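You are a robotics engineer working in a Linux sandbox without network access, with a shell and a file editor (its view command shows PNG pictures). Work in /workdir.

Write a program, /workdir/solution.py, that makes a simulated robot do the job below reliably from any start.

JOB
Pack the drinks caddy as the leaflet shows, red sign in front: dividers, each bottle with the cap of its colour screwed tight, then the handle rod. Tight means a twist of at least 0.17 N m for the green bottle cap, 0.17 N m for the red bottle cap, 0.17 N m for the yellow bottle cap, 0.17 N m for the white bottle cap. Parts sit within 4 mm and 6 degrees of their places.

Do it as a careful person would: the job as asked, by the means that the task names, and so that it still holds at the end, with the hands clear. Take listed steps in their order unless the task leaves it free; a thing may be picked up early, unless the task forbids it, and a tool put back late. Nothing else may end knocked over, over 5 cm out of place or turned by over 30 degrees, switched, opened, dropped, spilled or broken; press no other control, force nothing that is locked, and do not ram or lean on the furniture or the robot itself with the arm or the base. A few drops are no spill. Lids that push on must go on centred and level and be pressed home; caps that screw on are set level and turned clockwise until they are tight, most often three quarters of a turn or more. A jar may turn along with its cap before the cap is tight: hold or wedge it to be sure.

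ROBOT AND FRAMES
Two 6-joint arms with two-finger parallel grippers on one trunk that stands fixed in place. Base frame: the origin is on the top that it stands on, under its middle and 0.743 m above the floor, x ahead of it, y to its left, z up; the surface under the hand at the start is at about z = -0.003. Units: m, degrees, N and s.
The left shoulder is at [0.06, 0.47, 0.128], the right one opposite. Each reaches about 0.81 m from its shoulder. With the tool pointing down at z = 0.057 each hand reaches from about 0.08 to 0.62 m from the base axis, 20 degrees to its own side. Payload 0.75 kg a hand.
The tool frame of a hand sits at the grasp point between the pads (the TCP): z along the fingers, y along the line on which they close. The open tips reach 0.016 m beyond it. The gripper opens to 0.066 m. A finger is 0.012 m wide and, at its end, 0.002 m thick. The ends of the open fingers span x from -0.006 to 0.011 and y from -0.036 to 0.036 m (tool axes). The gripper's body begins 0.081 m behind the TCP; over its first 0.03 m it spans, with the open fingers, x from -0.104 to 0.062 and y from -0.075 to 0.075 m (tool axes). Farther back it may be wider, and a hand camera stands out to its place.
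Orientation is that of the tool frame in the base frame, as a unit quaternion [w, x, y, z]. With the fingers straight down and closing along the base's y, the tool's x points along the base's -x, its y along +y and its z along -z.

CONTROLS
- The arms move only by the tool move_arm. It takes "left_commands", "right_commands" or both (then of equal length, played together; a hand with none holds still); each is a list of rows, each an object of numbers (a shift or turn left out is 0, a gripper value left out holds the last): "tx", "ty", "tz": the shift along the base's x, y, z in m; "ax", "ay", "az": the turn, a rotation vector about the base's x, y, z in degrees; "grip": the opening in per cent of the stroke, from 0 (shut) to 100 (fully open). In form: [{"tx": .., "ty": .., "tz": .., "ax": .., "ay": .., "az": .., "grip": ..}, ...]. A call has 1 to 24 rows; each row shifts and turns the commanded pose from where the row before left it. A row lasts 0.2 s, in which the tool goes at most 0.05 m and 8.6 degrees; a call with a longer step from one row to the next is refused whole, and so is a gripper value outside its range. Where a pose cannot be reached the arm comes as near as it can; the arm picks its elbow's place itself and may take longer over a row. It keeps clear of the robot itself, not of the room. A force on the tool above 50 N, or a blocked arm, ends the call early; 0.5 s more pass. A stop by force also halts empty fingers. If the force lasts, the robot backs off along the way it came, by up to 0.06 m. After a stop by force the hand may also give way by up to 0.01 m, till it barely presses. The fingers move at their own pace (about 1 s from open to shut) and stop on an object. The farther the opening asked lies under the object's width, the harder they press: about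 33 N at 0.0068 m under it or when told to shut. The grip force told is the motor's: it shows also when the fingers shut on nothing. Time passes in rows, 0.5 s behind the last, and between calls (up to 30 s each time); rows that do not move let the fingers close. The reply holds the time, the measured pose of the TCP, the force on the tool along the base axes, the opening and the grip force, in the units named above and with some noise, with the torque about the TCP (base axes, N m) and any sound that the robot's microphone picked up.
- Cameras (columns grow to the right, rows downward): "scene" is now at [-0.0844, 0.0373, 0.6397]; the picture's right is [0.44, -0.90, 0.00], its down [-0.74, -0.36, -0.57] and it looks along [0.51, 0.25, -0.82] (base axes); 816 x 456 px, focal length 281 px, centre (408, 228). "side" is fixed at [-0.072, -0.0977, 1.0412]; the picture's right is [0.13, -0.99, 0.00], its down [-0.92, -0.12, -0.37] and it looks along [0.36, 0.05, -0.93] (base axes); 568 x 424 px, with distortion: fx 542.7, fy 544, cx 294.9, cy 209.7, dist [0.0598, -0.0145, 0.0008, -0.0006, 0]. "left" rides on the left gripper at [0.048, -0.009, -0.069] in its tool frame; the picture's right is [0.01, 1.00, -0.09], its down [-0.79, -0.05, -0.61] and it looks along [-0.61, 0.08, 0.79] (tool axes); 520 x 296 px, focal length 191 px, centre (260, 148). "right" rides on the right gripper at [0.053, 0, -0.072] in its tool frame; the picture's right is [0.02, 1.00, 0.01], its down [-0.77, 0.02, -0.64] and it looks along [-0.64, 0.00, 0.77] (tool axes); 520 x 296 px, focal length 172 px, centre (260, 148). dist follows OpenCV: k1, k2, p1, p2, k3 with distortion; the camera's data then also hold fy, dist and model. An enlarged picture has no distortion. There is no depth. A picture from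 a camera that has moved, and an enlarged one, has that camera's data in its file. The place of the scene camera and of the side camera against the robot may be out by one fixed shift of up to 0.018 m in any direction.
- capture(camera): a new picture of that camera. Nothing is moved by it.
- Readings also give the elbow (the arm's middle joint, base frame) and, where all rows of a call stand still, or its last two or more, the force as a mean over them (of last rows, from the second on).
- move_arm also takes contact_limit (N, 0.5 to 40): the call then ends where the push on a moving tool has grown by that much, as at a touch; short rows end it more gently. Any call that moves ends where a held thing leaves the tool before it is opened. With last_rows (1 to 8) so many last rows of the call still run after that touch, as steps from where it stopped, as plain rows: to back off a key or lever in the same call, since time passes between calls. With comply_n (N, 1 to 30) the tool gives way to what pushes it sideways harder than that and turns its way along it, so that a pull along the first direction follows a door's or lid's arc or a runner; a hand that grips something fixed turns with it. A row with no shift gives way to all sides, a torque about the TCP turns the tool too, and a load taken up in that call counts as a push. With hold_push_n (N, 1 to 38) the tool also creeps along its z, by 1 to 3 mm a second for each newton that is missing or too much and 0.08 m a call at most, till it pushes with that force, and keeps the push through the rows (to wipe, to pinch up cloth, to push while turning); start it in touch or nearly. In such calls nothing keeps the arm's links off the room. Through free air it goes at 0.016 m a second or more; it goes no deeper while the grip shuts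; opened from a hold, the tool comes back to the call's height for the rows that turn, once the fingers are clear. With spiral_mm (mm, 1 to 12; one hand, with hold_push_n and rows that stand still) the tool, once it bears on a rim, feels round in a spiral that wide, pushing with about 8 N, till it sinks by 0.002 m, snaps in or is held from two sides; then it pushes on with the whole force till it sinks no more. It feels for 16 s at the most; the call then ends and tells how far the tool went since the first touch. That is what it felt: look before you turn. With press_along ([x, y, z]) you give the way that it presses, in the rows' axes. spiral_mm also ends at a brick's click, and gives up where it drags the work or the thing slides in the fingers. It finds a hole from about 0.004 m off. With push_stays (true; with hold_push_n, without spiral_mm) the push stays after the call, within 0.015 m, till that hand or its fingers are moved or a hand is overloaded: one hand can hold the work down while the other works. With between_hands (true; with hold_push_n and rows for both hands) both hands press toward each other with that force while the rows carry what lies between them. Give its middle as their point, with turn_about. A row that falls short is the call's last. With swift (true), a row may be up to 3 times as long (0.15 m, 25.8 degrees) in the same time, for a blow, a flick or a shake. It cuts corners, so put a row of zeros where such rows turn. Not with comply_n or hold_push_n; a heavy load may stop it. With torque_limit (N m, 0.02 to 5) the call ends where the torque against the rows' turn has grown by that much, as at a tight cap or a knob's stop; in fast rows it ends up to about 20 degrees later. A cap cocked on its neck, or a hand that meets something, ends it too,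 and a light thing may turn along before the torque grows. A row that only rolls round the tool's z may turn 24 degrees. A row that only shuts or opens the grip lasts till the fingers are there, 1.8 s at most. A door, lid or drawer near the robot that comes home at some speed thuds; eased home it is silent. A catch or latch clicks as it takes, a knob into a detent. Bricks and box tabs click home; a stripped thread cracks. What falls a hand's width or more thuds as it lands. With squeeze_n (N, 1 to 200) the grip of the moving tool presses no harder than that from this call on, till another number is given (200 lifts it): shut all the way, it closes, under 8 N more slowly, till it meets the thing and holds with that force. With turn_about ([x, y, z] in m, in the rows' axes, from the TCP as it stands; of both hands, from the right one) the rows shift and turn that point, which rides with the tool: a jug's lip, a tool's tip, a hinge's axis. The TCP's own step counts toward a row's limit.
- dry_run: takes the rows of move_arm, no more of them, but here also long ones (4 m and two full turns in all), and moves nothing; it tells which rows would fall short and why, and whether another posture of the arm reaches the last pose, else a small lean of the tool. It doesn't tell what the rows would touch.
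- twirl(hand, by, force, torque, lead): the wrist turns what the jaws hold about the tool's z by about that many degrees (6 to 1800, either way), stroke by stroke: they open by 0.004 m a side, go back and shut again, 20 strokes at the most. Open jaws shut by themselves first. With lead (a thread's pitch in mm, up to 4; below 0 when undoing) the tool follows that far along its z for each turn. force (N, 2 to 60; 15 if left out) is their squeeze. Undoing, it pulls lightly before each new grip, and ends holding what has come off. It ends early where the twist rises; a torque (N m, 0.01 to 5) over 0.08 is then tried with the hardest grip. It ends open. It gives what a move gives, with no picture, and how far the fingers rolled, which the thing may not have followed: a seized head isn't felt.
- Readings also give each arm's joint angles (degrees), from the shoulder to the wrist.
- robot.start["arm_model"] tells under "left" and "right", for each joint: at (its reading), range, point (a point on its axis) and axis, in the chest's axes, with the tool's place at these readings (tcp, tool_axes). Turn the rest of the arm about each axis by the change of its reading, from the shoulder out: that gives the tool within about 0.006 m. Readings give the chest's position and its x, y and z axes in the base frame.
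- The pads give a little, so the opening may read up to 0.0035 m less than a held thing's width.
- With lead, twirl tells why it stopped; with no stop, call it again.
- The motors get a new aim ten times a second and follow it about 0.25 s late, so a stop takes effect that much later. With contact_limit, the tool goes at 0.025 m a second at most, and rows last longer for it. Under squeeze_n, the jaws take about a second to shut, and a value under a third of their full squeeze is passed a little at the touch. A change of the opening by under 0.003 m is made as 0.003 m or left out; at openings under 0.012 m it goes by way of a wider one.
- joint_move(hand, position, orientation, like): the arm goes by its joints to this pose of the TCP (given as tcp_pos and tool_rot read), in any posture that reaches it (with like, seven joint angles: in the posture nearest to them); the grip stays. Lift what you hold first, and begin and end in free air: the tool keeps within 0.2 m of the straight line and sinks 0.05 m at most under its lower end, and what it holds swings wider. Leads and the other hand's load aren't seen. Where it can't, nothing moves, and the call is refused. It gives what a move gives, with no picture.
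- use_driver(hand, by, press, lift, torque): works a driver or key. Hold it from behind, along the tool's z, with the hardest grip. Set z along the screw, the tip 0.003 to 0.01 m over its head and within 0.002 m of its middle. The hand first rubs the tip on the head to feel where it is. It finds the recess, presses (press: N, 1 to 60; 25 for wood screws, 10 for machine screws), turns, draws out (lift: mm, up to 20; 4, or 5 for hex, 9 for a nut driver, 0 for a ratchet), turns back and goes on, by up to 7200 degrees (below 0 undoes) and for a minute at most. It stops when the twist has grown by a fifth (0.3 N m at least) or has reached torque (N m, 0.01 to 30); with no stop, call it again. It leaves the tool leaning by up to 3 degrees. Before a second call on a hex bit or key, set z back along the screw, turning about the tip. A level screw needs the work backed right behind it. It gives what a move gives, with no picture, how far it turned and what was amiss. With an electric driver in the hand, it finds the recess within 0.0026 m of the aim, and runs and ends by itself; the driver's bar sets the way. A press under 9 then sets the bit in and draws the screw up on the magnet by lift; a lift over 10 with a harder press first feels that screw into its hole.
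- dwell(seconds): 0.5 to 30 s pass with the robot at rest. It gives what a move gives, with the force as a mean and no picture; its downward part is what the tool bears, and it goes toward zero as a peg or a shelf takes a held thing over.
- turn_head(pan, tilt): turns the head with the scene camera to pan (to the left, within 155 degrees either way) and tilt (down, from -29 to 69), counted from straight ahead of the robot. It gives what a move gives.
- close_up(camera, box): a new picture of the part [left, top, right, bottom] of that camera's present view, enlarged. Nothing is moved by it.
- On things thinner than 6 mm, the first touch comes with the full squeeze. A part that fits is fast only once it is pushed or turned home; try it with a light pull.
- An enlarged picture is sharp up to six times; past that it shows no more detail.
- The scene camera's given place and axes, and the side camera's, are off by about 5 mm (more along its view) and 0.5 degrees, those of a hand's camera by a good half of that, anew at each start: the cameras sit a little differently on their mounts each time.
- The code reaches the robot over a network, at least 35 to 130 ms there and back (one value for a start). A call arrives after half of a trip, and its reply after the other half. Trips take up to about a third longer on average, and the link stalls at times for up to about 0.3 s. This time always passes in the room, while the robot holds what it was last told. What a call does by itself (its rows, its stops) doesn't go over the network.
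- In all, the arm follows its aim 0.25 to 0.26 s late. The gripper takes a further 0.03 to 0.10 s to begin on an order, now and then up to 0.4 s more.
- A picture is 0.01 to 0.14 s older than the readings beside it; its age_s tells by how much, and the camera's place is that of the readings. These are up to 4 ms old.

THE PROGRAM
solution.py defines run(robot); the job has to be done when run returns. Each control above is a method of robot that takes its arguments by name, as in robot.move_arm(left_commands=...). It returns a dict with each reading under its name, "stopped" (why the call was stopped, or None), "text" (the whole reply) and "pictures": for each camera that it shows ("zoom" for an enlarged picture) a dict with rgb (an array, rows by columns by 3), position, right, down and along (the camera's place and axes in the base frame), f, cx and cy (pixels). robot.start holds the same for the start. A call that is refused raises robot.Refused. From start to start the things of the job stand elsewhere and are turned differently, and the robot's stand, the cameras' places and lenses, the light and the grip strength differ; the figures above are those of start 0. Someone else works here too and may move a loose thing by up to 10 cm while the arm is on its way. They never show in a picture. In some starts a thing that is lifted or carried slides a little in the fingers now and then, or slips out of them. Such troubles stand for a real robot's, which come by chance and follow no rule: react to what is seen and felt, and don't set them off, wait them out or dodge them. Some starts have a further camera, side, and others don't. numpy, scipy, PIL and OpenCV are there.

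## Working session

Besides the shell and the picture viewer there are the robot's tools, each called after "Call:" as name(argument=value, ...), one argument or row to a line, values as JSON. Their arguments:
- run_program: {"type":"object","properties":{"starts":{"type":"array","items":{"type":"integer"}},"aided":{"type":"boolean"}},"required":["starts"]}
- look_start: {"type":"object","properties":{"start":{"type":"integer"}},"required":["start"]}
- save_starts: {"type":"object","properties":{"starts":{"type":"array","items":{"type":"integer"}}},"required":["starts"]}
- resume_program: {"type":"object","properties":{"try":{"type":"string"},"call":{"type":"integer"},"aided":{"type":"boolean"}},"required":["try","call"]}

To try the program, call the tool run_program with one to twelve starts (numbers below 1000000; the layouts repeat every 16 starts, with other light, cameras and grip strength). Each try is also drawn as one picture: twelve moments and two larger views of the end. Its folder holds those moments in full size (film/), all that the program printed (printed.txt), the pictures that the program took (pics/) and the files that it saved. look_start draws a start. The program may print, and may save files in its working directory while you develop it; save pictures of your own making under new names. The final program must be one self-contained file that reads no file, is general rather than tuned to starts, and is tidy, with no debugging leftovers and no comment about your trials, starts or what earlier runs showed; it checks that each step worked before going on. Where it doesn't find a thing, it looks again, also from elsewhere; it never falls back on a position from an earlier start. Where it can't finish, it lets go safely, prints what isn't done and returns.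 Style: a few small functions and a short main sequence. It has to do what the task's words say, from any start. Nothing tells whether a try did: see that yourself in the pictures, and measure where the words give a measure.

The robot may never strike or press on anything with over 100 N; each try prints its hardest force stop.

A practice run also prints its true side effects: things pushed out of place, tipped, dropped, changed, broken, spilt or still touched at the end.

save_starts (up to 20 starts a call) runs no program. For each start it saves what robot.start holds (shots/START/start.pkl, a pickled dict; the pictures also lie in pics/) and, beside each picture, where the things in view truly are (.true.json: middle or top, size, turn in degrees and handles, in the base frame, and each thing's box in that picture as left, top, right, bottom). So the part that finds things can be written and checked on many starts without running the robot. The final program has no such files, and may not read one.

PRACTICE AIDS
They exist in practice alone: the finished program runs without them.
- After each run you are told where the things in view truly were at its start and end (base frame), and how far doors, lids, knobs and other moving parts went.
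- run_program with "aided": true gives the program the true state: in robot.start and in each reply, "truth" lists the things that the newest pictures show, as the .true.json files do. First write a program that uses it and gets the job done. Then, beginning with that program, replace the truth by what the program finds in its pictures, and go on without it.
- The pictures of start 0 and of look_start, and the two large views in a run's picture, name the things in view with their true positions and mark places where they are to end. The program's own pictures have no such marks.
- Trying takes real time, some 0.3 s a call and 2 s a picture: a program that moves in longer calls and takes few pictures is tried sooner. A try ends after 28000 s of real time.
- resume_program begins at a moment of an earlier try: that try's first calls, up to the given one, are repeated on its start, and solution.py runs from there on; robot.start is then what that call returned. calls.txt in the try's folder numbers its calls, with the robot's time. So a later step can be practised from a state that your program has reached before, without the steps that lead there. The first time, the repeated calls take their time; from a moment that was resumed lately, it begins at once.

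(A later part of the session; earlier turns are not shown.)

```bash
cd /workdir; cat src/e_finding.py src/f_planning.py src/g_handling.py
```

```text
# ---------------------------------------------------------------- finding the parts

ZONE = ((0.04, 0.6), (-0.27, 0.45))
TINTS = {"caddy": (0.14, 0.23), "long divider": (0.13, 0.21), "short divider": (0.24, 0.27), "rod": (0.11, 0.27),
         "green cap": (-0.48, 0.43), "red cap": (0.83, 0), "yellow cap": (0.13, 0.88), "white cap": (0, -0.04),
         "green bottle": (-0.06, 0.52), "red bottle": (0.9, -0.27), "yellow bottle": (0.25, 0.9),
         "white bottle": (0.01, -0.02)}
KINDS = {"caddy": CADDY, "bottle": BOTTLE, "cap": CAP, "long divider": LONG, "short divider": SHORT, "rod": ROD}
YAW_STEP = {BOTTLE: 15, CAP: 180}
REST_HEIGHT = {CADDY: 0, BOTTLE: 5 * MM, ROD: 25 * MM}


def freedom(body, slide, sink, turn):
    """Standard deviations of the pose of a body at rest: all stand upright but the rod."""
    tilt = min(turn, 3) if body.shape is ROD else 0.1
    return [slide, slide, sink, tilt, tilt, turn * (body.shape is not CAP)]


def tint_error(tints, name):
    """How far tints are from a part's own, which may look paler or deeper."""
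    own = np.array(TINTS[name])
    return norm(tints - np.clip(tints @ own / (own @ own), 0.7, 1.6)[..., None] * own, axis=-1)


def coloured_points(shape):
    """Where a shape shows its colour: a bottle does on its shoulder."""
    return shape.skin[abs(shape.skin[:, 2] - 94) < 8] if shape is BOTTLE else shape.skin


def colour_error(view, body, others):
    return tint_error(view.tint(body.world(coloured_points(body.shape)), [body, *others]), body.name)


def proposals(view, part, height, others, count):
    """Upright bodies, anywhere in the zone, where the picture has the part's edges and colour."""
    shape, scale, tile, rows = part.shape, part.scale, 0.14, []
    colour = np.exp(-0.5 * (tint_error(view.tints(), part.name) / (0.06 + 0.08 * norm(TINTS[part.name]))) ** 2)
    skin = np.random.default_rng(0).choice(coloured_points(shape), 40)
    offsets = grid(*[np.arange(-tile / 2, tile / 2, 5 * MM)] * 2, (0, ))
    motions = motions_of(Placed(np.eye(4)), np.c_[offsets / MM, 0 * offsets])
    for middle in grid(*(np.arange(low + tile / 2, high + tile / 3, tile) for low, high in ZONE), (height,)):
        for yaw in range(0, 180, YAW_STEP.get(shape, 5)):
            trial = Body("", shape, pose(middle, rot(0, 0, yaw)), scale)
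            coloured = view.sample(colour[None], 0, trial.world(skin), motions)
            near = np.flatnonzero(coloured > 0.15)
            if len(near):
                scores = Outline(view, [trial], count=100).scores(motions[near], view.closeness(3))
                scores = scores * view.contains(trial.bounds()).mean() + 0.3 * np.minimum(coloured[near], 0.6)
                rows += [(scores[k], *(middle + offsets[near[k]]), yaw) for k in peaks(scores, offsets[near], 0.025, 5)]
    rows, found = np.reshape(rows, (-1, 5)), []
    for place in rows[peaks(rows[:, 0], rows[:, 1:4], 0.02, 8 * count), 1:4]:
        here = rows[norm(rows[:, 1:4] - place, axis=1) < 0.012]
        turns = np.c_[np.cos(np.radians(2 * here[:, 4])), np.sin(np.radians(2 * here[:, 4]))]
        found.append([Body("", shape, pose(row[1:4], rot(0, 0, row[4])), scale)
                      for row in here[peaks(here[:, 0], turns, 0.9, 4 if shape is BOTTLE else 1)]])
    found = [bodies for bodies in found if in_sight(view, bodies[0], others) > 0.5 and not overlaps(bodies[0], others, 6)]
    return sum(found[:count], [])


def overlaps(body, others, depth=2.3):
    """Whether it lies within another body. Thin parts stand well apart."""
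    points = body.world(np.vstack([body.shape.skin, body.shape.corners.mean(0)]))
    return any(other.shape.distance(other.local(points)) < (3 if {body.shape, other.shape} == {LONG, SHORT} else -depth)
               for other in others)


def in_sight(view, body, others):
    return len(view.edges(body, others)) / max(len(view.edges(body)), 1)


def merit(view, body, others):
    """How much a body at its pose looks like the part that it is named for."""
    share = fit([view], [body], {body: freedom(body, 2, 1, 2)}, others, (1.5, 1))[body]
    return share * min(1, 0.5 + in_sight(view, body, others)) - colour_error(view, body, others)


def locate(view, wanted, others, least):
    """Search a picture for parts of one shape, and tell them by colour. The first one found gives the scale."""
    shape = wanted[0].shape
    sizes = (1,) if others else (0.94, 1, 1.06)
    trials = [Body(part.name, shape, body.T, part.scale * size) for part in wanted
              for body in proposals(view, part, REST_HEIGHT.get(shape, 8 * MM), others, 4 - len(sizes) // 2) for size in sizes]
    for body in trials * (2 if shape is CADDY else 1):
        search(body, freedom(body, 3, 2, 5), [view], [body], others)
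        fit([view], [body], {body: freedom(body, 3, 2, 4)}, others, scale_sd=0 if others else 0.03)
    for _ in wanted:
        merits = {body: merit(view, body, others) for body in trials if not overlaps(body, others)}
        best = max(merits, key=merits.get, default=None)
        if not best or merits[best] < least:
            return
        part = next(part for part in wanted if part.name == best.name)
        part.carrier, part.T, part.scale, part.known = None, best.T, best.scale, True
        others, trials = [*others, part], [body for body in trials if body.name != best.name]


def face_sign(view, caddy):
    """Turn the caddy's frame so that its -y wall is the one with the red sign."""
    if caddy.local(view.T[:3, 3])[1] > 0:
        caddy.T = nudged(caddy.T, turn=(0, 0, 180))
    red_green, green_blue = view.tint(caddy.world(grid(span(36, 6), (-57.3,), range(15, 42, 4))), [caddy])
    if red_green - green_blue < 0.08:
        caddy.T = nudged(caddy.T, turn=(0, 0, 180))


def find_missing(rig, view, least):
    for shape in KINDS.values():
        missing = [part for part in rig.parts.values() if part.shape is shape and not part.known]
        if missing and (shape is CADDY or rig.caddy.known):
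            for part in missing:
                part.scale = rig.caddy.scale
            locate(view, missing, rig.known(), least)
            if shape is CADDY and rig.caddy.known:
                face_sign(view, rig.caddy)


# ---------------------------------------------------------------- planning

def clearances(rig, T, opening, load=None, ignore=None):
    """The room in mm between each part and a hand at T with its load."""
    tool = Placed(T)
    moving = [Body("", hand_shape(round(opening)), carrier=tool)]
    moving += [Body("", load.shape, load.seat, load.scale, tool)] if load else []
    return np.array([min(body.distance(part) for body in moving) for part in rig.known()
                     if not part.rides(ignore) and not part.rides(load)] + [30])


def leg_cost(rig, arm, start, goal):
    """The length of a straight move, plus penalties for passing near things or the ends of the arm's range."""
    poses = arm.line(start, goal, 0.02)
    cost = norm(gap(start, goal)[0])
    for T in poses[1:]:
        room = clearances(rig, T, arm.opening, arm.load)
        low = (apply(T, arm.pivot()[:3, 3])[2] - rig.caddy.T[2, 3]) / MM - 15
        cost += 1.5 * (np.maximum(1 - np.r_[room, low] / 25, 0) ** 3).sum() + 40 * (room < 0).sum()
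        cost += 20 * max(0.2 - arm.slack(T), 0) + 3 * max(T[0, 3] - 0.45, 0)
    return cost


def travel(rig, arm, goal):
    """Go to a pose by the cheapest way: straight, or by a detour at either end."""
    sides = ((0, 0), (-0.06, 0), (0.06, 0), (-0.11, 0), (0.11, 0), (0, 0.1 * arm.side), (-0.11, 0.17 * arm.side))
    detours = [(*side, up) for up in (0, 0.04, 0.09, 0.14) for side in sides]
    exits = [(leg_cost(rig, arm, arm.T, T) * any(d), T) for d in detours for T in [nudged(arm.T, d)]]
    entries = [(leg_cost(rig, arm, T, goal) * any(d), T) for d in detours for T in [nudged(goal, d)]]
    ways = sorted(((a + b + norm(gap(A, B)[0]), a + b, A, B) for a, A in exits for b, B in entries), key=lambda w: w[0])
    best = np.inf, None, None
    for least, ends, A, B in ways[:250]:
        if least < best[0]:
            best = min(best, (ends + leg_cost(rig, arm, A, B), A, B), key=lambda w: w[0])
    for T in (*best[1:], goal):
        if norm(np.r_[arm.miss(T)]) > 12 or T is goal:
            arm.reach(T)


def grasp(part, point, azimuth, tilt):
    """The pose of the tool, in the part's frame, that pinches one of its points."""
    return part.at(point, rot(0, 0, azimuth) @ rot(0, tilt, 0) @ DOWN) @ pose(-PINCH)


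def ease(rig, arm, T, opening, part):
    """How comfortable a hand pose is: below 0 it is out of reach or collides, 1 is all that can be asked."""
    slack = min(arm.slack(T), arm.slack(raised(T, 0.08)) + 0.1, arm.slack(along(T, -0.06)) + 0.1, 1)
    return slack if slack < 0 else min(2 * slack, 1, clearances(rig, T, opening, ignore=part).min() / 15)


def choose(rig, arms, part, grasps, goals, opening):
    """The best (merit, arm, grasp, goal) to take a part from where it is to one of the goals.

    The first arm is taken if it does well enough.
    """
    options = []
    for arm in arms:
        if any(option[0] > 0.3 for option in options):
            break
        rated = {}
        for hold, bonus in grasps:
            T = part.T @ hold
            here = ease(rig, arm, T, opening, part) + 0.2
            bonus -= 0.0005 * norm(gap(arm.T, T)[1]) + 0.1 * norm(gap(arm.T, T)[0])
            for goal in goals if here > 0 else ():
                key = tuple((goal.T @ hold).round(3).flat)
                there = rated[key] = rated.get(key) or ease(rig, arm, goal.T @ hold, opening - 6, part)
                options.append((min(here, there) + 0.1 * (here + there) + bonus, arm, hold, goal))
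    return max(options, key=lambda option: option[0], default=(-1, None, None, None))


# ---------------------------------------------------------------- handling

CADDY_SPOT = pose((0.185, -0.04, 0), rot(0, 0, -90))
PLAY = [1.5, 0.5, 1.5, 1.5, 3, 1]
SEATED = [1.5, 1.5, 1, 0.7, 0.7, 3]
SLIDING = [2, 2, 0, 0, 0, 1.2]
IN_SIGHT = np.array([(0.1, -0.2, 0), (0.1, 0.42, 0), (0.56, -0.22, 0.15), (0.52, 0.42, 0.05)])


def look(rig, arm, target, margin=25, witness=False):
    """Correct the poses of an arm, its load and a target by its camera, and by the other arm's as a witness.

    A witness that has stood still also tells how the caddy has moved. Returns the share of each part's edges seen.
    """
    arms = [other for other in rig.arms if witness and other is not arm] + [arm]
    points = np.vstack([part.bounds(margin) for part in rig.known() if target.rides(part) or part is arm.load])
    views, known = [rig.view(points, a) for a in arms], rig.known()
    scene, held = ([part for part in known if part.rides(arm) == flag] for flag in (False, True))
    if target.rides(rig.caddy) and target in scene and margin < 50:
        scene = [part for part in scene if part.rides(rig.caddy)]
    free = {a: a.doubt() for a in arms}
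    for a, view in zip(arms, views):
        if free[a][0] < 1 and witness and rig.caddy in scene:
            free[rig.caddy] = SLIDING
            match(rig.caddy, SLIDING, [view], scene, known, (0, 2, 5, 12))
        else:
            free[a] = np.maximum(free[a], 0.35)
            match(a, free[a], [view], scene, known, (0, 2, 4) if free[a][0] < 2 else (1, 1.5, 2.2))
        a.seen = a.read
    if held:
        free[arm.load] = PLAY
        match(arm.load, PLAY, views, held, known, (0, 1, 2, 4))
    if target in scene and target is not rig.caddy:
        free[target] = SEATED if target.carrier else freedom(target, 3, 1.5, 20 if target.shape is BOTTLE else 3)
        match(target, free[target], views, [part for part in scene if part.rides(target)], known, (1, 2))
    return fit(views, scene + held, free, known, (2, 1.3, 1))


def behold(rig, arm, part, margin, witness=False):
    """Look at a part. If the pictures do not show what is expected, nothing is learnt from them."""
    before = {thing: thing.T for thing in [*rig.arms, *rig.known()]}
    shares = look(rig, arm, part, margin, witness)
    if min(shares["all"] / 0.85, shares[part] / 0.65, shares[arm.load or part] / 0.5) < rig.clarity:
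        for thing, T in before.items():
            thing.T = T
        part.known = bool(arm.load) or any(other.carrier for other in rig.known() if other.rides(part))
        raise Trouble(f"the {part.name} is not as expected")


def lookout(rig, arm):
    """A pose at the side from which an arm's camera watches the caddy."""
    at = np.array([0.05, 0.285 * arm.side, 0.23])
    x, y, _ = (rig.caddy.T if rig.caddy.known else CADDY_SPOT)[:3, 3] - at
    return pose(at, rot(0, 0, np.degrees(np.arctan2(y, x))) @ rot(0, -15, 0) @ DOWN)


def park(rig, arm):
    """Take an arm to its lookout and open its fingers wide, unless it grips something."""
    if arm.reading("grasp_force") > 10:
        return
    goal = lookout(rig, arm)
    if norm(arm.miss(goal)[0]) > 40:
        travel(rig, arm, goal)
    if arm.opening < STROKE - 3:
        arm.grip(STROKE)


def gauge(rig):
    """The head cannot tell size from distance: scale the parts about it till the fingertips look their true size."""
    eye, ratios = rig.head.T[:3, 3], []
    for arm in rig.arms:
        rig.clarity = min(rig.clarity, look(rig, arm, rig.caddy, 120)[rig.caddy] + 0.02)
        tips = Body("fingertips", fingertip_shape(STROKE), arm.T)
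        view = rig.view(tips.bounds(15))
        view.hands = []
        share = match(tips, [4, 4, 4, 0.2, 0.2, 0.2], [view], [tips], (), (1, 2))
        if share > 0.35:
            ratios.append(norm(tips.T[:3, 3] - eye) / norm(arm.T[:3, 3] - eye))
    ratio = np.clip(np.mean(ratios or 1), 0.96, 1.04)
    for thing in [*rig.arms, *rig.known()]:
        thing.T = nudged(thing.T, (ratio - 1) * (thing.T[:3, 3] - eye))
    for part in rig.known():
        part.scale *= ratio


def survey(rig, needed):
    """Find the parts whose places are not known: by the head camera, and then by each hand's from above."""
    for least in (0.5, 0.38):
        if len(rig.known()) < len(rig.parts) and not (rig.left.load or rig.right.load):
            for arm in rig.arms:
                park(rig, arm)
            find_missing(rig, rig.view(IN_SIGHT), least)
        for arm, x, y, yaw in ((rig.right, 0.36, -0.19, 55), (rig.left, 0.28, 0.3, -85)):
            if not all(part.known for part in needed) and rig.caddy.known:
                travel(rig, arm, pose((x, y, 0.26), rot(0, 0, yaw) @ DOWN))
                look(rig, arm, rig.caddy, 400)
                view = rig.view(grid((0.12, 0.55), (y + 0.05, y - 0.25 * arm.side), (0, 0.12)), arm)
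                find_missing(rig, view, least - 0.05)
                park(rig, arm)
        if all(part.known for part in needed):
            return
    raise Trouble("cannot find: " + ", ".join(part.name for part in needed if not part.known))


def reach_round(rig, arms, part, grasps, goals, opening):
    """Bring open fingers round a part, so that it can go to one of the goals. Returns arm, grasp and goal."""
    for back, margin in ((0.07, 80), (0.03, 35)):
        merit, arm, hold, goal = choose(rig, arms, part, grasps, goals, opening - 4)
        if merit < 0:
            raise Trouble(f"there is no way to take the {part.name}")
        arms = [arm]
        park(rig, rig.left if arm is rig.right else rig.right)
        if abs(arm.opening - opening) > 3:
            arm.grip(opening)
        travel(rig, arm, along(part.T @ hold, -back))
        behold(rig, arm, part, margin, witness=bool(part.carrier))
    arm.feed(part.T @ hold, (part.T @ hold)[:3, 2], 6, 11)
    if norm(arm.miss(part.T @ hold)[0]) > 6:
        raise Trouble(f"the fingers do not get round the {part.name}")
    return arm, hold, goal


def clasp(arm, part, width):
    arm.grip(0)
    if not max(width * part.scale - 4, 1) < arm.opening < width * part.scale + 2.5:
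        raise Trouble(f"the fingers missed the {part.name}")


def pick(rig, arms, part, grasps, goals, width, spare=18):
    """Take hold of a part, unless it is held. Returns the arm and the goal that suits its grasp."""
    if part.carrier in rig.arms:
        return part.carrier, max(goals, key=lambda goal: ease(rig, part.carrier, holding(part.carrier, goal), width, part))
    arm, hold, goal = reach_round(rig, arms, part, grasps, goals, width * part.scale + spare)
    clasp(arm, part, width)
    arm.load, arm.origin = part, Placed(part.seat, part.carrier)
    part.ride(arm)
    part.seat[1, 3] -= apply(part.seat @ hold, PINCH)[1]
    return arm, goal


def lift(rig, arm):
    """Raise the load clear of what it stood on or in."""
    inside = arm.load is not rig.caddy and arm.load.distance(rig.caddy) < 10
    height = rig.caddy.T[2, 3] + (0.11 if inside else 0.05) - arm.load.bounds()[:, 2].min()
    if height > 0:
        arm.reach(raised(arm.T, height), 0.012)


def release(arm, carrier=None, wider=10):
    """Let go of the load and draw the fingers back."""
    if arm.load:
        arm.load.ride(carrier)
    arm.load = None
    arm.grip(arm.opening + wider)
    arm.reach(along(arm.T, -0.045), 0.012)


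def holding(arm, place, short=0):
    """The tool pose that holds the load at a place, or so many mm short of it."""
    return place.T @ pose(-short * MM * arm.load.shape.way) @ inv(arm.load.seat)


def set_down(rig, arm, place):
    travel(rig, arm, raised(holding(arm, place), 0.025))
    arm.feed(raised(holding(arm, place), -0.02))
    release(arm, place.carrier)


def bring(rig, arm, place, short):
    """Carry the load to so many mm short of a place. Where that is narrow, stop beside it for a look first."""
    goal = holding(arm, place, short)
    aside = max([STILL, *prism(circle(0.03, 12), 2, 0)],
                key=lambda d: min(*clearances(rig, nudged(goal, d), arm.opening, arm.load), 18, 100 * arm.slack(nudged(goal, d))))
    travel(rig, arm, nudged(goal, aside))
    if any(aside):
        behold(rig, arm, rig.caddy, 10, witness=True)
        arm.feed(holding(arm, place, short), -unit(aside), 8, 15)


def advance(rig, arm, place, *stages):
    """Feed the load by eye to each of some distances short of a place (mm). False if something blocks it."""
    target = next((part for part in reversed(rig.known()) if place.rides(part)), rig.caddy)
    way = place.T[:3, :3] @ arm.load.shape.way
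    for short in stages:
        if arm.miss(holding(arm, place, short))[0] @ way > 2 or short == stages[-1]:
            behold(rig, arm, target, 10, witness=True)
            if arm.opening < 1:
                raise Trouble(f"the {arm.load.name} has slipped out")
            if not arm.feed(holding(arm, place, short), way, limit=4 if way[2] < -0.5 else 14):
                return False
    return True


def enter(rig, arm, mouth, asides=(0, 0, 0, 0)):
    """Feed the load through a mouth. Where it meets the rim, draw it back and try again a little aside (mm)."""
    way = mouth.T[:3, :3] @ arm.load.shape.way
    for aside in asides:
        if advance(rig, arm, Placed(pose((0, aside * MM, 0)), mouth), 15, 5, -9):
            behold(rig, arm, rig.caddy, 10, witness=True)
            if arm.miss(holding(arm, mouth))[0] @ way < -5:
                return
        arm.feed(holding(arm, mouth, 20), -way, 10, 20)
    raise Trouble(f"the {arm.load.name} does not go in")


def seat(rig, arm, place, wider):
    """Feed the load the rest of the way to its place, and let go."""
    arm.feed(holding(arm, place, 0.5), step=6, limit=6)
    behold(rig, arm, place.carrier, 10, witness=True)
    if arm.miss(holding(arm, place))[0][2] < -5:
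        raise Trouble(f"the {arm.load.name} is stuck")
    part = arm.load
    release(arm, place.carrier, wider)
    part.seat[2, 3] = place.seat[2, 3]


def offset(rig, arm, part, place):
    """How far a part is seen to be from a place, in mm and degrees."""
    behold(rig, arm, part, 30, witness=True)
    return norm(gap(place.T, part.T)[0]) / MM, abs(wrap(heading(part.T) - heading(place.T), 180))


def find_caddy(rig):
    """Find the caddy and what it holds by the head camera, also if it was moved."""
    for arm in rig.arms:
        arm.seen = None
    contents = [part for part in rig.known() if part.rides(rig.caddy)]
    for margin, widths in ((30, (1, 2)), (130, (4, 8, 10))):
        view = rig.view(rig.caddy.bounds(margin))
        if match(rig.caddy, freedom(rig.caddy, 5, 0.2, 2.5), [view], contents, rig.known(), widths) > 0.45:
            return
    raise Trouble("the caddy cannot be found")
```

```bash
cd /workdir; cat src/h_job.py; cat dev/hook.py dev/e10.py dev/ed.py dev/brief.py
```

```text
# ---------------------------------------------------------------- the job

CELLS = {"green": (-30.5, -26.3), "red": (30.5, -26.3), "yellow": (-30.5, 26.3), "white": (30.5, 26.3)}
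CAP_WIDTH, CAP_LOOSE, CAP_HOME = 35.0, 115.5, 109.0
SNUG, TIGHT = 0.14, 0.32


def in_caddy(rig, point, yaw=0):
    return Placed(rig.caddy.at(point, rot(0, 0, yaw)), rig.caddy)


def above(place, height, yaw=0):
    return Placed(nudged(place.seat, (0, 0, height), (0, 0, yaw)), place.carrier)


def cell(rig, bottle, yaw=0):
    return in_caddy(rig, (*CELLS[bottle.name.split()[0]], FLOOR), yaw)


def prepare(rig):
    for arm in rig.arms:
        rig.calibrate(arm)
        arm.move(raised(arm.T, 0.04))
        park(rig, arm)
    rig.aim_head(8, 56)
    survey(rig, [rig.caddy])
    gauge(rig)
    with suppress(Trouble):
        survey(rig, rig.parts.values())


def turn_to_front(rig, caddy):
    """Stand the caddy where both arms reach it, with its sign to the robot."""
    spot = Placed(raised(CADDY_SPOT, (caddy.carrier.origin if caddy.carrier else caddy).T[2, 3]))
    grasps = [(grasp(caddy, (x, 0, CADDY_TOP - 15), azimuth, 0), 0) for x in (-POST_X, POST_X) for azimuth in (-90, 90)]
    arms = sorted(rig.arms, key=lambda arm: -choose(rig, [arm], caddy, grasps, [spot], 23)[0])
    arm, _ = pick(rig, arms, caddy, grasps, [spot], 9)
    lift(rig, arm)
    arm.move(nudged(arm.T, gap(caddy.T, raised(spot.T, 0.04))[0]), 0.02)
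    arm.move(holding(arm, spot, 40))
    advance(rig, arm, spot, 15, -6)
    release(arm)
    caddy.T = spot.T
    park(rig, arm)
    find_caddy(rig)
    face_sign(rig.view(caddy.bounds(60)), caddy)
    shift, turn = gap(caddy.T, spot.T)
    if norm(shift) > 0.03 or norm(turn) > 6:
        raise Trouble("the caddy does not face the front")


def insert_divider(rig, divider):
    """The long divider only just fits between the posts: it comes in at an angle and is turned there."""
    long = divider.shape is LONG
    places = [in_caddy(rig, (0, 0, FLOOR + 24 * long), yaw + 90 * (not long)) for yaw in (0, 180)]
    grasps = [(grasp(divider, (x, 0, DIVIDER_TOP - 9), azimuth, tilt), -(0.003 if long else 0.01) * abs(x) - 0.002 * abs(tilt))
              for x in (-30, -24, -18, -13, 13, 18, 24, 30) for azimuth in (0, 180) for tilt in range(-36, 37, 4)]
    arm, place = pick(rig, rig.arms, divider, grasps, places, 5)
    lift(rig, arm)
    mouth = above(place, RIB_TOP * divider.scale * MM - place.seat[2, 3])
    side = max((-1, 1), key=lambda e: clearances(rig, holding(arm, above(mouth, 0, 45 * e), 40), 5, divider).min())
    bring(rig, arm, above(mouth, 0, 45 * side * long), 44)
    for yaw, short in ((30, 38), (21, 32), (12, 26), (3, 21)) if long else ():
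        advance(rig, arm, above(mouth, 0, yaw * side), short)
    enter(rig, arm, mouth, (0, 0, 0.7, -0.7, 0, 1.3, -1.3, 0))
    seat(rig, arm, place, 10)
    place.seat[2, 3] = FLOOR * divider.scale * MM
    divider.T = place.T
    if offset(rig, arm, divider, place)[0] > 3:
        raise Trouble(f"the {divider.name} is not down in its slots")


def insert_bottle(rig, bottle):
    """A bottle that the wrist cannot turn to fit its cell in one go is set down on the way."""
    places = [cell(rig, bottle, yaw) for yaw in (0, 180)]
    grasps = [(grasp(bottle, (0, 0, 122), azimuth, tilt), -0.004 * abs(tilt))
              for azimuth in range(0, 360, 15) for tilt in (-45, -30, -15, 0, 15, 30)]
    if not bottle.carrier and choose(rig, [rig.right], bottle, grasps, places, 40)[0] < 0.5:
        spots = [Placed(pose((0.3, -0.25, rig.caddy.T[2, 3]), rot(0, 0, yaw))) for yaw in range(0, 360, 60)]
        arm, spot = pick(rig, [rig.right], bottle, grasps, spots, 26)
        lift(rig, arm)
        set_down(rig, arm, spot)
        bottle.T = spot.T
    arm, place = pick(rig, rig.arms[::-1], bottle, grasps, places, 26)
    lift(rig, arm)
    mouth = above(place, DIVIDER_TOP * bottle.scale * MM)
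    bring(rig, arm, mouth, 30)
    enter(rig, arm, mouth)
    seat(rig, arm, place, 8)
    if offset(rig, arm, bottle, place)[0] > 8:
        raise Trouble(f"the {bottle.name} is not down in its cell")


def set_on(rig, cap):
    bottle = rig.parts[cap.name.replace("cap", "bottle")]
    places = [Placed(bottle.at((0, 0, CAP_LOOSE), rot(0, 0, yaw)), bottle) for yaw in range(0, 360, 15)]
    grasps = [(grasp(cap, (0, 0, 13), azimuth, tilt), -0.006 * abs(tilt))
              for azimuth in range(0, 360, 30) for tilt in (-30, -15, 0, 15, 30)]
    arm, place = pick(rig, rig.arms, cap, grasps, places, CAP_WIDTH)
    lift(rig, arm)
    bring(rig, arm, place, 44)
    advance(rig, arm, place, 27, 15, 0)
    seat(rig, arm, place, 8)
    if offset(rig, arm, cap, place)[0] > 4:
        raise Trouble(f"the {cap.name} does not sit on its bottle")


def twist_grasps(bottle):
    """Grasps of a bottle by its cap, in the middle of the turn that the caddy's post leaves to the hand."""
    azimuth = -30 * np.sign(bottle.seat[0, 3] * bottle.seat[1, 3]) - heading(bottle.seat)
    return [(grasp(bottle, (0, 0, CAP_HOME + 16), azimuth + half, 0) @ pose((1.5 * MM, 0, 0)), 0) for half in (0, 180)]


def stroke(arm):
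    """Turn the held cap clockwise by 40 degrees at most. Returns how far it went, and whether it is tight."""
    turned, twists = 0, [0]
    while turned < 40:
        step = min(2.5 if max(twists[-4:]) > SNUG else 10, 40 - turned)
        twists.append(arm.roll(step))
        turned += step
        if twists[-1] > TIGHT - 0.03 and np.mean([arm.roll(0) for _ in range(3)]) > TIGHT:
            return turned, True
    return turned, False


@contextmanager
def braced(rig):
    """The left hand holds the caddy by a post. It comes in level, with its wrist bent up, to leave room above."""
    arm, caddy = rig.left, rig.caddy
    hold = grasp(caddy, (-POST_X - 1.5, 0, 105), 0, -80)
    gate = raised(along(caddy.T @ hold, -0.09), 0.04)
    for other in rig.arms:
        park(rig, other)
    try:
        arm.swing(gate, -55)
        reach_round(rig, [arm], caddy, [(hold, 0)], [caddy], 48)
        clasp(arm, caddy, 31)
        yield
    finally:
        release(arm)
        arm.reach(gate)
        arm.swing(lookout(rig, arm), 80)
        park(rig, arm)


def screw_tight(rig, cap):
    """The bottle wedges itself in its cell against the twist, and is turned back once the cap is tight."""
    arm, bottle, opening = rig.right, cap.carrier, CAP_WIDTH * cap.scale + 7
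    turned, tight = 20, False
    with braced(rig):
        reach_round(rig, [arm], bottle, twist_grasps(bottle), [bottle], opening + 2)
        for _ in range(32):
            arm.roll(-turned)
            clasp(arm, cap, CAP_WIDTH)
            turned, tight = stroke(arm)
            if tight:
                arm.roll(-17)
                break
            arm.grip(opening)
        release(arm, wider=8 * tight)
    place = Placed(bottle.at((0, 0, CAP_HOME)), bottle)
    cap.T = place.T
    behold(rig, arm, bottle, 30, witness=True)
    if offset(rig, arm, cap, place)[0] > 2.5 or not tight:
        raise Trouble(f"the {cap.name} is not screwed down")


def straighten(rig, bottle):
    place = cell(rig, bottle, 180 * round(heading(bottle.seat) / 180))
    for _ in range(4):
        park(rig, rig.right)
        distance, angle = offset(rig, rig.right, bottle, place)
        if distance < 2.9 and angle < 4:
            return
        arm, _ = pick(rig, rig.arms[::-1], bottle, twist_grasps(bottle), [bottle], CAP_WIDTH, 10)
        shift, turn = gap(bottle.T, place.T)
        goal = nudged(arm.T, shift * (1, 1, 0), turn * (0, 0, 1))
        arm.roll(-turn[2])
        arm.feed(goal, unit(shift * (1, 1, 0)), 2, 20)
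        release(arm, rig.caddy, 8)
    raise Trouble(f"the {bottle.name} stands askew")


def thread(rig, rod):
    """Hold the rod by its tail and feed it through both rings."""
    near, far = (in_caddy(rig, (x - 4.5 - ROD_END, 0, HOLE_Z)) for x in (-POST_X, POST_X))
    grasps = [(grasp(rod, (11.5 - ROD_END, 0, 1), 0, tilt), -0.01 * abs(tilt + 20)) for tilt in (-30, -20, -10, 0)]
    if not rod.carrier:
        roll = np.degrees(np.arcsin(rod.T[2, 1]))
        rod.T = max((rod.T @ pose(R=rot(lean - roll, 0, 0) @ rot(0, 0, yaw)) for lean in (0, -12, 12, -24, 24) for yaw in (0, 180)),
                    key=lambda T: max(ease(rig, rig.left, T @ hold, 28, rod) for hold, _ in grasps))
    arm, _ = pick(rig, [rig.left], rod, grasps, [far], 14, 14)
    lift(rig, arm)
    bring(rig, arm, near, 40)
    try:
        enter(rig, arm, near)
        advance(rig, arm, far, 100, 70, 40)
        enter(rig, arm, far)
    except Trouble:
        arm.feed(holding(arm, near, 30), -near.T[:3, 0], 8, 20)
        raise
    release(arm, rig.caddy)


def centre(rig, rod):
    place = in_caddy(rig, (0, 0, HOLE_Z))
    grasps = [(grasp(rod, (-10, 0, 1), 0, tilt), 0.004 * tilt) for tilt in (-30, -20, -10, 0)]
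    for _ in range(4):
        park(rig, rig.left)
        if offset(rig, rig.left, rod, place)[0] < 2.5:
            return
        arm, _ = pick(rig, [rig.left], rod, grasps, [place], 14)
        shift = -arm.origin.seat[0, 3] * place.T[:3, 0]
        arm.feed(nudged(arm.T, shift), unit(shift), 3, 20)
        release(arm, rig.caddy)
    raise Trouble("the rod is not centred")


STEPS = [(turn_to_front, "caddy"), (insert_divider, "long divider"), (insert_divider, "short divider"),
         *((step, f"{colour} {kind}") for step, kind in ((insert_bottle, "bottle"), (set_on, "cap"),
                                                         (screw_tight, "cap"), (straighten, "bottle")) for colour in CELLS),
         (thread, "rod"), (centre, "rod")]


def recover(rig):
    """Draw the hands back, with what they still hold, and find the caddy again."""
    for arm in rig.arms:
        if arm.load and arm.opening < 1:
            arm.load.known = False
            release(arm)
        if arm.load:
            arm.reach(raised(arm.T, 0.02))
        elif arm.opening < STROKE - 3:
            release(arm, wider=6)
            park(rig, arm)
    if rig.caddy.known and not rig.caddy.carrier:
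        find_caddy(rig)


def attempt(rig, step, part, tries=5):
    for n in range(tries):
        try:
            if n:
                recover(rig)
            survey(rig, [rig.caddy, part])
            return step(rig, part)
        except (Trouble, rig.robot.Refused) as trouble:
            print(f"Trouble: {trouble}.")
    raise Trouble(f"giving up on the {part.name}")


def clear_hands(rig):
    """Put back what is still held, and take both hands aside."""
    for arm in rig.arms:
        with suppress(Trouble, rig.robot.Refused):
            if arm.load:
                set_down(rig, arm, arm.origin)
            elif arm.opening < STROKE - 3:
                release(arm, wider=6)
            park(rig, arm)


def run(robot):
    rig, steps = Rig(robot), list(STEPS)
    try:
        prepare(rig)
        while steps:
            step, name = steps[0]
            attempt(rig, step, rig.parts[name])
            del steps[0]
    except (Trouble, robot.Refused) as trouble:
        print(f"Stopped: {trouble}. Not done:", ", ".join(f"{step.__name__.replace('_', ' ')} ({name})" for step, name in steps))
    clear_hands(rig)


# ---- development only
import pickle, time, os
np.set_printoptions(precision=2, suppress=True, linewidth=170)
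_n = [0]
def show(tag, view, bodies, others=()):
    k = 1.5 if view.size[0] < 600 else 1.0
    im = cv2.resize(view.rgb[:, :, ::-1].copy(), None, fx=k, fy=k, interpolation=cv2.INTER_CUBIC)
    for n, b in enumerate(bodies):
        for p in view.project(b.world(b.shape.points[view.edges(b, [*bodies, *others])])):
            cv2.circle(im, tuple(np.int32(((p + 0.5) * k - 0.5) * 16)), 11, [(255, 0, 0), (0, 255, 0), (255, 0, 255), (255, 255, 0)][n % 4], -1, cv2.LINE_AA, 4)
    _n[0] += 1
    cv2.putText(im, f'{_n[0]} {tag}', (5, 18), 0, 0.6, (0, 255, 255), 2)
    cv2.imwrite(f'v{_n[0]:03d}_{tag}.jpg', im, [cv2.IMWRITE_JPEG_QUALITY, 88])
def G(A, B):
    s, t = gap(A, B); return f'{s*1000} {t}'
def TR(rig): return {t['name']: t for t in rig.state.get('truth', [])}
NAMES = {'caddy': ('drinks caddy', CADDY), 'long divider': ('long pale divider', LONG), 'short divider': ('short dark divider', SHORT), 'rod': ('handle rod', ROD),
         **{f'{c} cap': (f'{c} bottle cap', CAP) for c in ('green', 'red', 'yellow', 'white')},
         **{f'{c} bottle': (f'{n} bottle', BOTTLE) for c, n in (('green', 'cane juice'), ('red', 'rose drink'), ('yellow', 'turmeric drink'), ('white', 'coconut milk'))}}
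def true_bodies(truth, s=None):
    T = {t['name']: t for t in truth}; out = {}
    s = s or T['drinks caddy']['size'][2] / 0.1953
    for n, (tn, sh) in NAMES.items():
        if tn in T:
            t = T[tn]; z = t['centre'][2] if n == 'rod' else t['foot_top_z'][0]
            out[n] = Body(n, sh, pose((*t['centre'][:2], z), rot(0, 0, t['yaw'])), s)
    return out
def rel(rig, b):
    """estimated and true pose of b in the caddy frame (mm, yaw)"""
    T = TR(rig); c = rig.caddy
    e = np.r_[apply(inv(c.T), b.world(b.shape.middle)) * 1000, wrap(heading(b.T) - heading(c.T), 180)]
    t, tc = T.get(NAMES[b.name][0]), T.get('drinks caddy')
    if not t or not tc: return f'est {e}'
    C = pose((*tc['centre'][:2], tc['foot_top_z'][0]), rot(0, 0, tc['yaw']))
    return f"est {e} true {np.r_[apply(inv(C), t['centre']) * 1000, wrap(t['yaw'] - tc['yaw'], 180)]} tilt {t['tilt']}"
def trace_calls():
    g = globals()
    logf = open('log.txt', 'w'); import builtins
    g['say'] = builtins.print
    g['print'] = lambda *a, **k: builtins.print(*a, file=logf, flush=True)
    _locate = g['locate']
    def locate(view, wanted, others, least):
        t0 = time.time(); _locate(view, wanted, others, least)
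        print('locate', [(p.name, p.known) for p in wanted], f'{time.time() - t0:.0f}s')
    g['locate'] = locate
    _find = g['find_missing']
    def find_missing(rig, view, least):
        _find(rig, view, least); show('find', view, rig.known())
    g['find_missing'] = find_missing
    _view = Rig.view
    def view(self, points, arm=None):
        v = _view(self, points, arm); self.recent = (getattr(self, 'recent', []) + [v])[-2:]; return v
    Rig.view = view
    _call = Rig.call
    def call(self, control, **k):
        self.n = getattr(self, 'n', 0) + 1
        try: r = _call(self, control, **k)
        except Trouble as t: print(f'   #{self.n} STOP'); raise
        if control == 'close_up': self.shots = getattr(self, 'shots', [])[-3:] + [{**r['pictures']['zoom'], 'rgb': cv2.imencode('.png', np.asarray(r['pictures']['zoom']['rgb'], np.uint8))[1]}]
        if r.get('stopped'): print(f'   #{self.n} STOP', r['stopped'])
        for l in r.get('text', '').splitlines():
            if 'sound' in l or 'heard' in l: print(f'   #{self.n} SOUND', l[:100])
        was = self.__dict__.setdefault('was', {}); now = {t['name']: t for t in r.get('truth') or []}
        for name, (tn, _) in NAMES.items():
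            if tn in now:
                v = np.r_[np.array(now[tn]['centre']) * 1000, now[tn]['yaw'] * ('cap' not in name), now[tn]['tilt']]
                held = any(self.parts[name].rides(a) for a in self.arms); d = v - was.get(name, v); d[3] = wrap(d[3])
                moved = norm(d[:3]) > 3.5 or abs(d[3]) > (15 if 'bottle' in name else 2.5) or abs(d[4]) > 2.5
                if moved and not held and (not self.parts[name].carrier or abs(d[4]) > 5): print(f'   #{self.n} MOVED {name}', ' '.join(f'{x:.0f}' for x in d))
                if name == 'caddy': self.just = 'caddy' * bool(moved)
                if moved or held or name not in was or (self.parts[name].carrier and self.__dict__.get('just')): was[name] = v
        return r
    Rig.call = call
    _look = g['look']
    def look(rig, arm, target, *a, **k):
        T0 = arm.T; t0 = time.time(); rig.recent = []; rig.shots = []; before = snapshot(rig)
        s = _look(rig, arm, target, *a, **k)
        if RECORD: pickle.dump(dict(before=before, after=snapshot(rig), shots=rig.shots, args=(arm.name, target.name, a, k), truth=rig.state.get('truth'), share=s['all']), open(f'k{_n[0] + len(rig.recent):03d}.pkl', 'wb'))
        for v in rig.recent: show(target.name.replace(' ', '_'), v, rig.known())
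        print(f'#{rig.n} v{_n[0]} look {arm.name} {target.name} {s[target]:.2f}' + (f' ALL{s["all"]:.2f}' if s['all'] < 0.58 else ''), f'load {s[arm.load]:.2f} {rel(rig, arm.load)}' if arm.load else '', 'corr', G(T0, arm.T), f'{time.time() - t0:.0f}s')
        return s
    g['look'] = look
    _fc = g['find_caddy']
    def find_caddy(rig):
        T0 = rig.caddy.T
        try: _fc(rig)
        finally:
            show('head', rig.recent[-1], rig.known()); t = TR(rig).get('drinks caddy')
            print(f'#{rig.n} v{_n[0]} caddy', rig.caddy.T[:3, 3] * 1000, f'{heading(rig.caddy.T):.1f}', 'moved', G(T0, rig.caddy.T), t and (t['centre'], t['yaw']))
    g['find_caddy'] = find_caddy
    _choose = g['choose']
    def choose(rig, arms, part, *a):
        t0 = time.time(); r = _choose(rig, arms, part, *a)
        if r[1]: print(f'choose {part.name} {r[0]:.2f} {r[1].name} at', apply(r[2], PINCH) * 1000, 'z', r[2][:3, 2], 'x', (r[3].T @ r[2])[:3, 0], f'{time.time() - t0:.1f}s')
        return r
    g['choose'] = choose
    _move = Arm.move
    def move(self, goal, *a, **k):
        far = norm(gap(self.T, goal)[0]) > 0.008
        _move(self, goal, *a, **k)
        if far and VERBOSE: print(f'   #{self.rig.n} move {self.name}', goal[:3, 3] * 1000, 'left', G(self.T, goal), 'F', self.rig.state[self.name + '_ft_force'])
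    Arm.move = move
    _roll = Arm.roll
    def roll(self, a):
        m = _roll(self, a)
        if m > 0.12 or m < -0.12: print(f'   roll {a} {m:.2f}')
        return m
    Arm.roll = roll
    _clasp = g['clasp']
    def clasp(arm, part, width):
        try: _clasp(arm, part, width)
        finally:
            if not part.carrier or part.shape is not CAP or abs(arm.opening / part.scale - 34) > 1.5: print(f'grip {arm.opening / part.scale:.1f}')
    g['clasp'] = clasp
    _feed = Arm.feed
    def feed(self, goal, *a, **k):
        self.steps = []
        r = _feed(self, goal, *a, **k)
        print(f'   #{self.rig.n} feed', r, ' | '.join(self.steps), 'turn', self.miss(goal)[1]); self.steps = None
        return r
    Arm.feed = feed
    _shift = Arm.shift
    def shift(self, *a, **k):
        _shift(self, *a, **k)
        if getattr(self, 'steps', None) is not None:
            import inspect
            g = inspect.currentframe().f_back.f_locals['goal']; m = self.miss(g)[0]; w = inspect.currentframe().f_back.f_locals['way']
            self.steps.append(f'{m[0]:.1f},{m[1]:.1f},{m[2]:.1f} F{-self.reading("ft_force") @ w:.1f}')
    Arm.shift = shift
VERBOSE = False; RECORD = True

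import zlib, base64, traceback
def snapshot(rig):
    st = {k: v for k, v in rig.state.items() if k not in ('pictures', 'truth', 'text')}
    st['pictures'] = {k: {**p, 'rgb': np.zeros_like(p['rgb'])} for k, p in rig.state['pictures'].items()}
    d = dict(state=st, n=rig.n, head=rig.head.T, arms=[(a.error, a.camera.seat, a.seen, a.load and a.load.name) for a in rig.arms],
             parts={k: (p.seat, p.scale, p.known, p.carrier and p.carrier.name) for k, p in rig.parts.items()})
    return base64.b64encode(zlib.compress(pickle.dumps(d))).decode()
def checkpoint(rig, tag):
    open(f'cp_{tag}.txt', 'w').write(snapshot(rig))
    print('CHECKPOINT', tag, rig.n, 'time', rig.state['time_s'])
def restore(robot, text):
    d = pickle.loads(zlib.decompress(base64.b64decode(text)))
    class Rb: start = d['state']
    rig = Rig(Rb); rig.robot = robot; rig.head.T = d['head']; rig.n = d['n']
    who = {**rig.parts, 'left': rig.left, 'right': rig.right, None: None}
    for a, (e, c, s, l) in zip(rig.arms, d['arms']):
        a.error, a.camera.seat, a.seen, a.load = e, c, s, who[l]; a.update()
    for k, (seat, scale, known, carrier) in d['parts'].items():
        p = rig.parts[k]; p.seat, p.scale, p.known, p.carrier = seat, scale, known, who[carrier]
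    return rig
def guarded(f):
    def run(robot):
        try: f(robot)
        except Exception:
            print(traceback.format_exc()); say(traceback.format_exc()[-300:])
    return run
trace_calls()
_attempt = attempt
def attempt(rig, step, part, *a):
    t0 = time.time(); _attempt(rig, step, part, *a)
    print('DONE', rel(rig, part), f'{time.time() - t0:.0f}s'); checkpoint(rig, f'{STEPS.index((step, part.name)) + 1}')
_clear = clear_hands
def clear_hands(rig):
    _clear(rig); show('end', rig.view(rig.caddy.bounds(40)), [])
_run = run
@guarded
def run(robot):
    if 'CP' not in globals(): return _run(robot)
    rig = restore(robot, CP)
    for step, name in STEPS[FROM:]: attempt(rig, step, rig.parts[name])
    clear_hands(rig)
def sub(f, a, b, n=1):
    f='/workdir/'+f; s=open(f).read(); assert a in s, (f,a); open(f,'w').write(s.replace(a,b) if n==0 else s.replace(a,b,n))
def cut(f, a, b, new):
    f='/workdir/'+f; s=open(f).read(); i=s.index(a); j=s.index(b,i) if b else len(s); open(f,'w').write(s[:i]+new+s[j:])
A,B,C,D,E,F,G,H=['src/'+n+'.py' for n in 'a_geometry b_shapes c_vision d_arm e_finding f_planning g_handling h_job'.split()]
import sys,re
# brief.py log [from] [to]: one compact line per phase
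t=open(sys.argv[1]).read()
if len(sys.argv)>2: t=t[t.index(sys.argv[2]):]
if len(sys.argv)>3 and sys.argv[3] in t: t=t[:t.index(sys.argv[3])]
out=[]
for l in t.splitlines():
    if l.startswith('Traceback'): out.append('\n'+t.strip().splitlines()[-1][:150]); break
    m=re.match(r'#(\d+) v(\d+) look (\w+) (.+?) (\d\.\d\d(?: ALL\S+)?) +(load (\d\.\d\d) est \[(.*?)\]( true \[(.*?)\] tilt (\d+))?)?',l)
    if m:
        s=f'v{m[2]}:{m[5][1:]}'
        if m[7]: s+=f'/{m[7][1:]}'
        if m[10]:
            e=[float(a)-float(b) for a,b in zip(m[8].split(),m[10].split())]; e[3]=(e[3]+90)%180-90
            if max(map(abs,e[:3]))>1.9 or int(m[11])>2: s+='!'+','.join(f'{v:.0f}' for v in e)+f't{m[11]}'
        out.append(s)
    elif ' feed ' in l:
        F=re.findall(r'(-?[\d.]+) F(-?[\d.]+)',l)
        out.append('ok' if 'True' in l else f'BLOCK({F[-1][0]},F{F[-1][1]})' if F else 'BLOCK')
    elif l.startswith('CHECK'): out.append('|'+' '.join(l.split()[1:3])+'\n')
    elif l.startswith('choose'): m=re.match(r'choose (.*?) (-?\d\.\d\d) (.)',l); out.append(f'ch{m[3]}{m[2]}')
    elif l.startswith(('locate','FED')): pass
    elif l.startswith('   roll'): out.append('r'+l.split()[1]+':'+l.split()[2].replace('0.','.'))
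    elif l.startswith('DONE'): out.append('DONE '+re.sub(r' +',' ',re.sub(r'(-?\d+\.\d)\d',r'\1',l[5:])))
    elif re.match(r'#\d+ v\d+ caddy',l): out.append('<'+re.sub(r' +',' ',re.sub(r'(\d)\.\d{0,2}([ \]])',r'\1\2',l))+'>')
    else: out.append('<'+re.sub(r' +',' ',l.strip())[:130]+'>')
s=' '.join(out); s=re.sub(r' ok\b','',s); s=re.sub(r'<#(\d+) MOVED ',r'<#\1 ',s); s=re.sub(r'<grip ([\d.]+)>',r'g\1',s)
print('\n'.join(l[:900] for l in s.splitlines()))
```

```bash
cd /workdir; ls runs/027_start4 | head -30; tail -5 runs/027_start4/calls.txt; cat runs/027_start4/printed.txt | tail; ls -la runs/026_start4/cp_* ; tail -c 300 solution.py; tail -20 runs/027_start4/log.txt
```

```text
calls.txt
film
film.png
log.txt
pics
printed.txt
solution.py
320 15.3 s dry_run
321 15.3 s dry_run
322 15.3 s dry_run
323 15.4 s dry_run
324 15.4 s dry_run
-rw-r--r-- 1 agent agent 10840 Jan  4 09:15 runs/026_start4/cp_12.txt
-rw-r--r-- 1 agent agent 10876 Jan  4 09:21 runs/026_start4/cp_13.txt
-rw-r--r-- 1 agent agent 10848 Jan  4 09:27 runs/026_start4/cp_14.txt
-rw-r--r-- 1 agent agent 10852 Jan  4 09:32 runs/026_start4/cp_15.txt
-rw-r--r-- 1 agent agent 10836 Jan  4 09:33 runs/026_start4/cp_16.txt
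-rw-r--r-- 1 agent agent 10832 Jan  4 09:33 runs/026_start4/cp_17.txt
-rw-r--r-- 1 agent agent 10848 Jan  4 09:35 runs/026_start4/cp_18.txt
-rw-r--r-- 1 agent agent 10856 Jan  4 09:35 runs/026_start4/cp_19.txt
P947Ja9gUFh74/aVd7xxaFgcjn9jSdTDC+67bNXi8bGg07L/2n7tr88Lsk6d+etuRx0WPpH9933e3OW8sGjdIZ/ETxwUHnTUC5Nejer/pfy0nk9m/VwZta4sL95wHmX33v92/v2N4Y7rpnVrGPJE+PuzP1531St/DlLFqSWPD3w+eK56UXbfkU8EO3V/sP2g1xrDd4/NvrPgyUHh0fvNOWOvxpeDzyt2fHXgs38Ozty1/T3zXhoZzLz4g21eXNAYvF9w2Efdx078D/OIXnxqajr/D+9JWRo='
FROM = 19
0.33 -90 0 .........
0.33 -90 20 .........
0.33 -170 -20 XXX......
0.33 -170 0 XXXX.....
0.33 -170 20 XXXXX....
0.33 90 -20 .........
0.33 90 0 .........
0.33 90 20 XXXXX....
0.36 0 -20 XXXXXX...
0.36 0 0 XXXXX....
0.36 0 20 XXXX.....
0.36 -90 -20 XXXXXX...
0.36 -90 0 XXXX.....
0.36 -90 20 X........
0.36 -170 -20 XXXXX....
0.36 -170 0 XXXXX....
0.36 -170 20 XXXXXX...
0.36 90 -20 XX.......
0.36 90 0 XXXXX....
0.36 90 20 XXXXXX...
```

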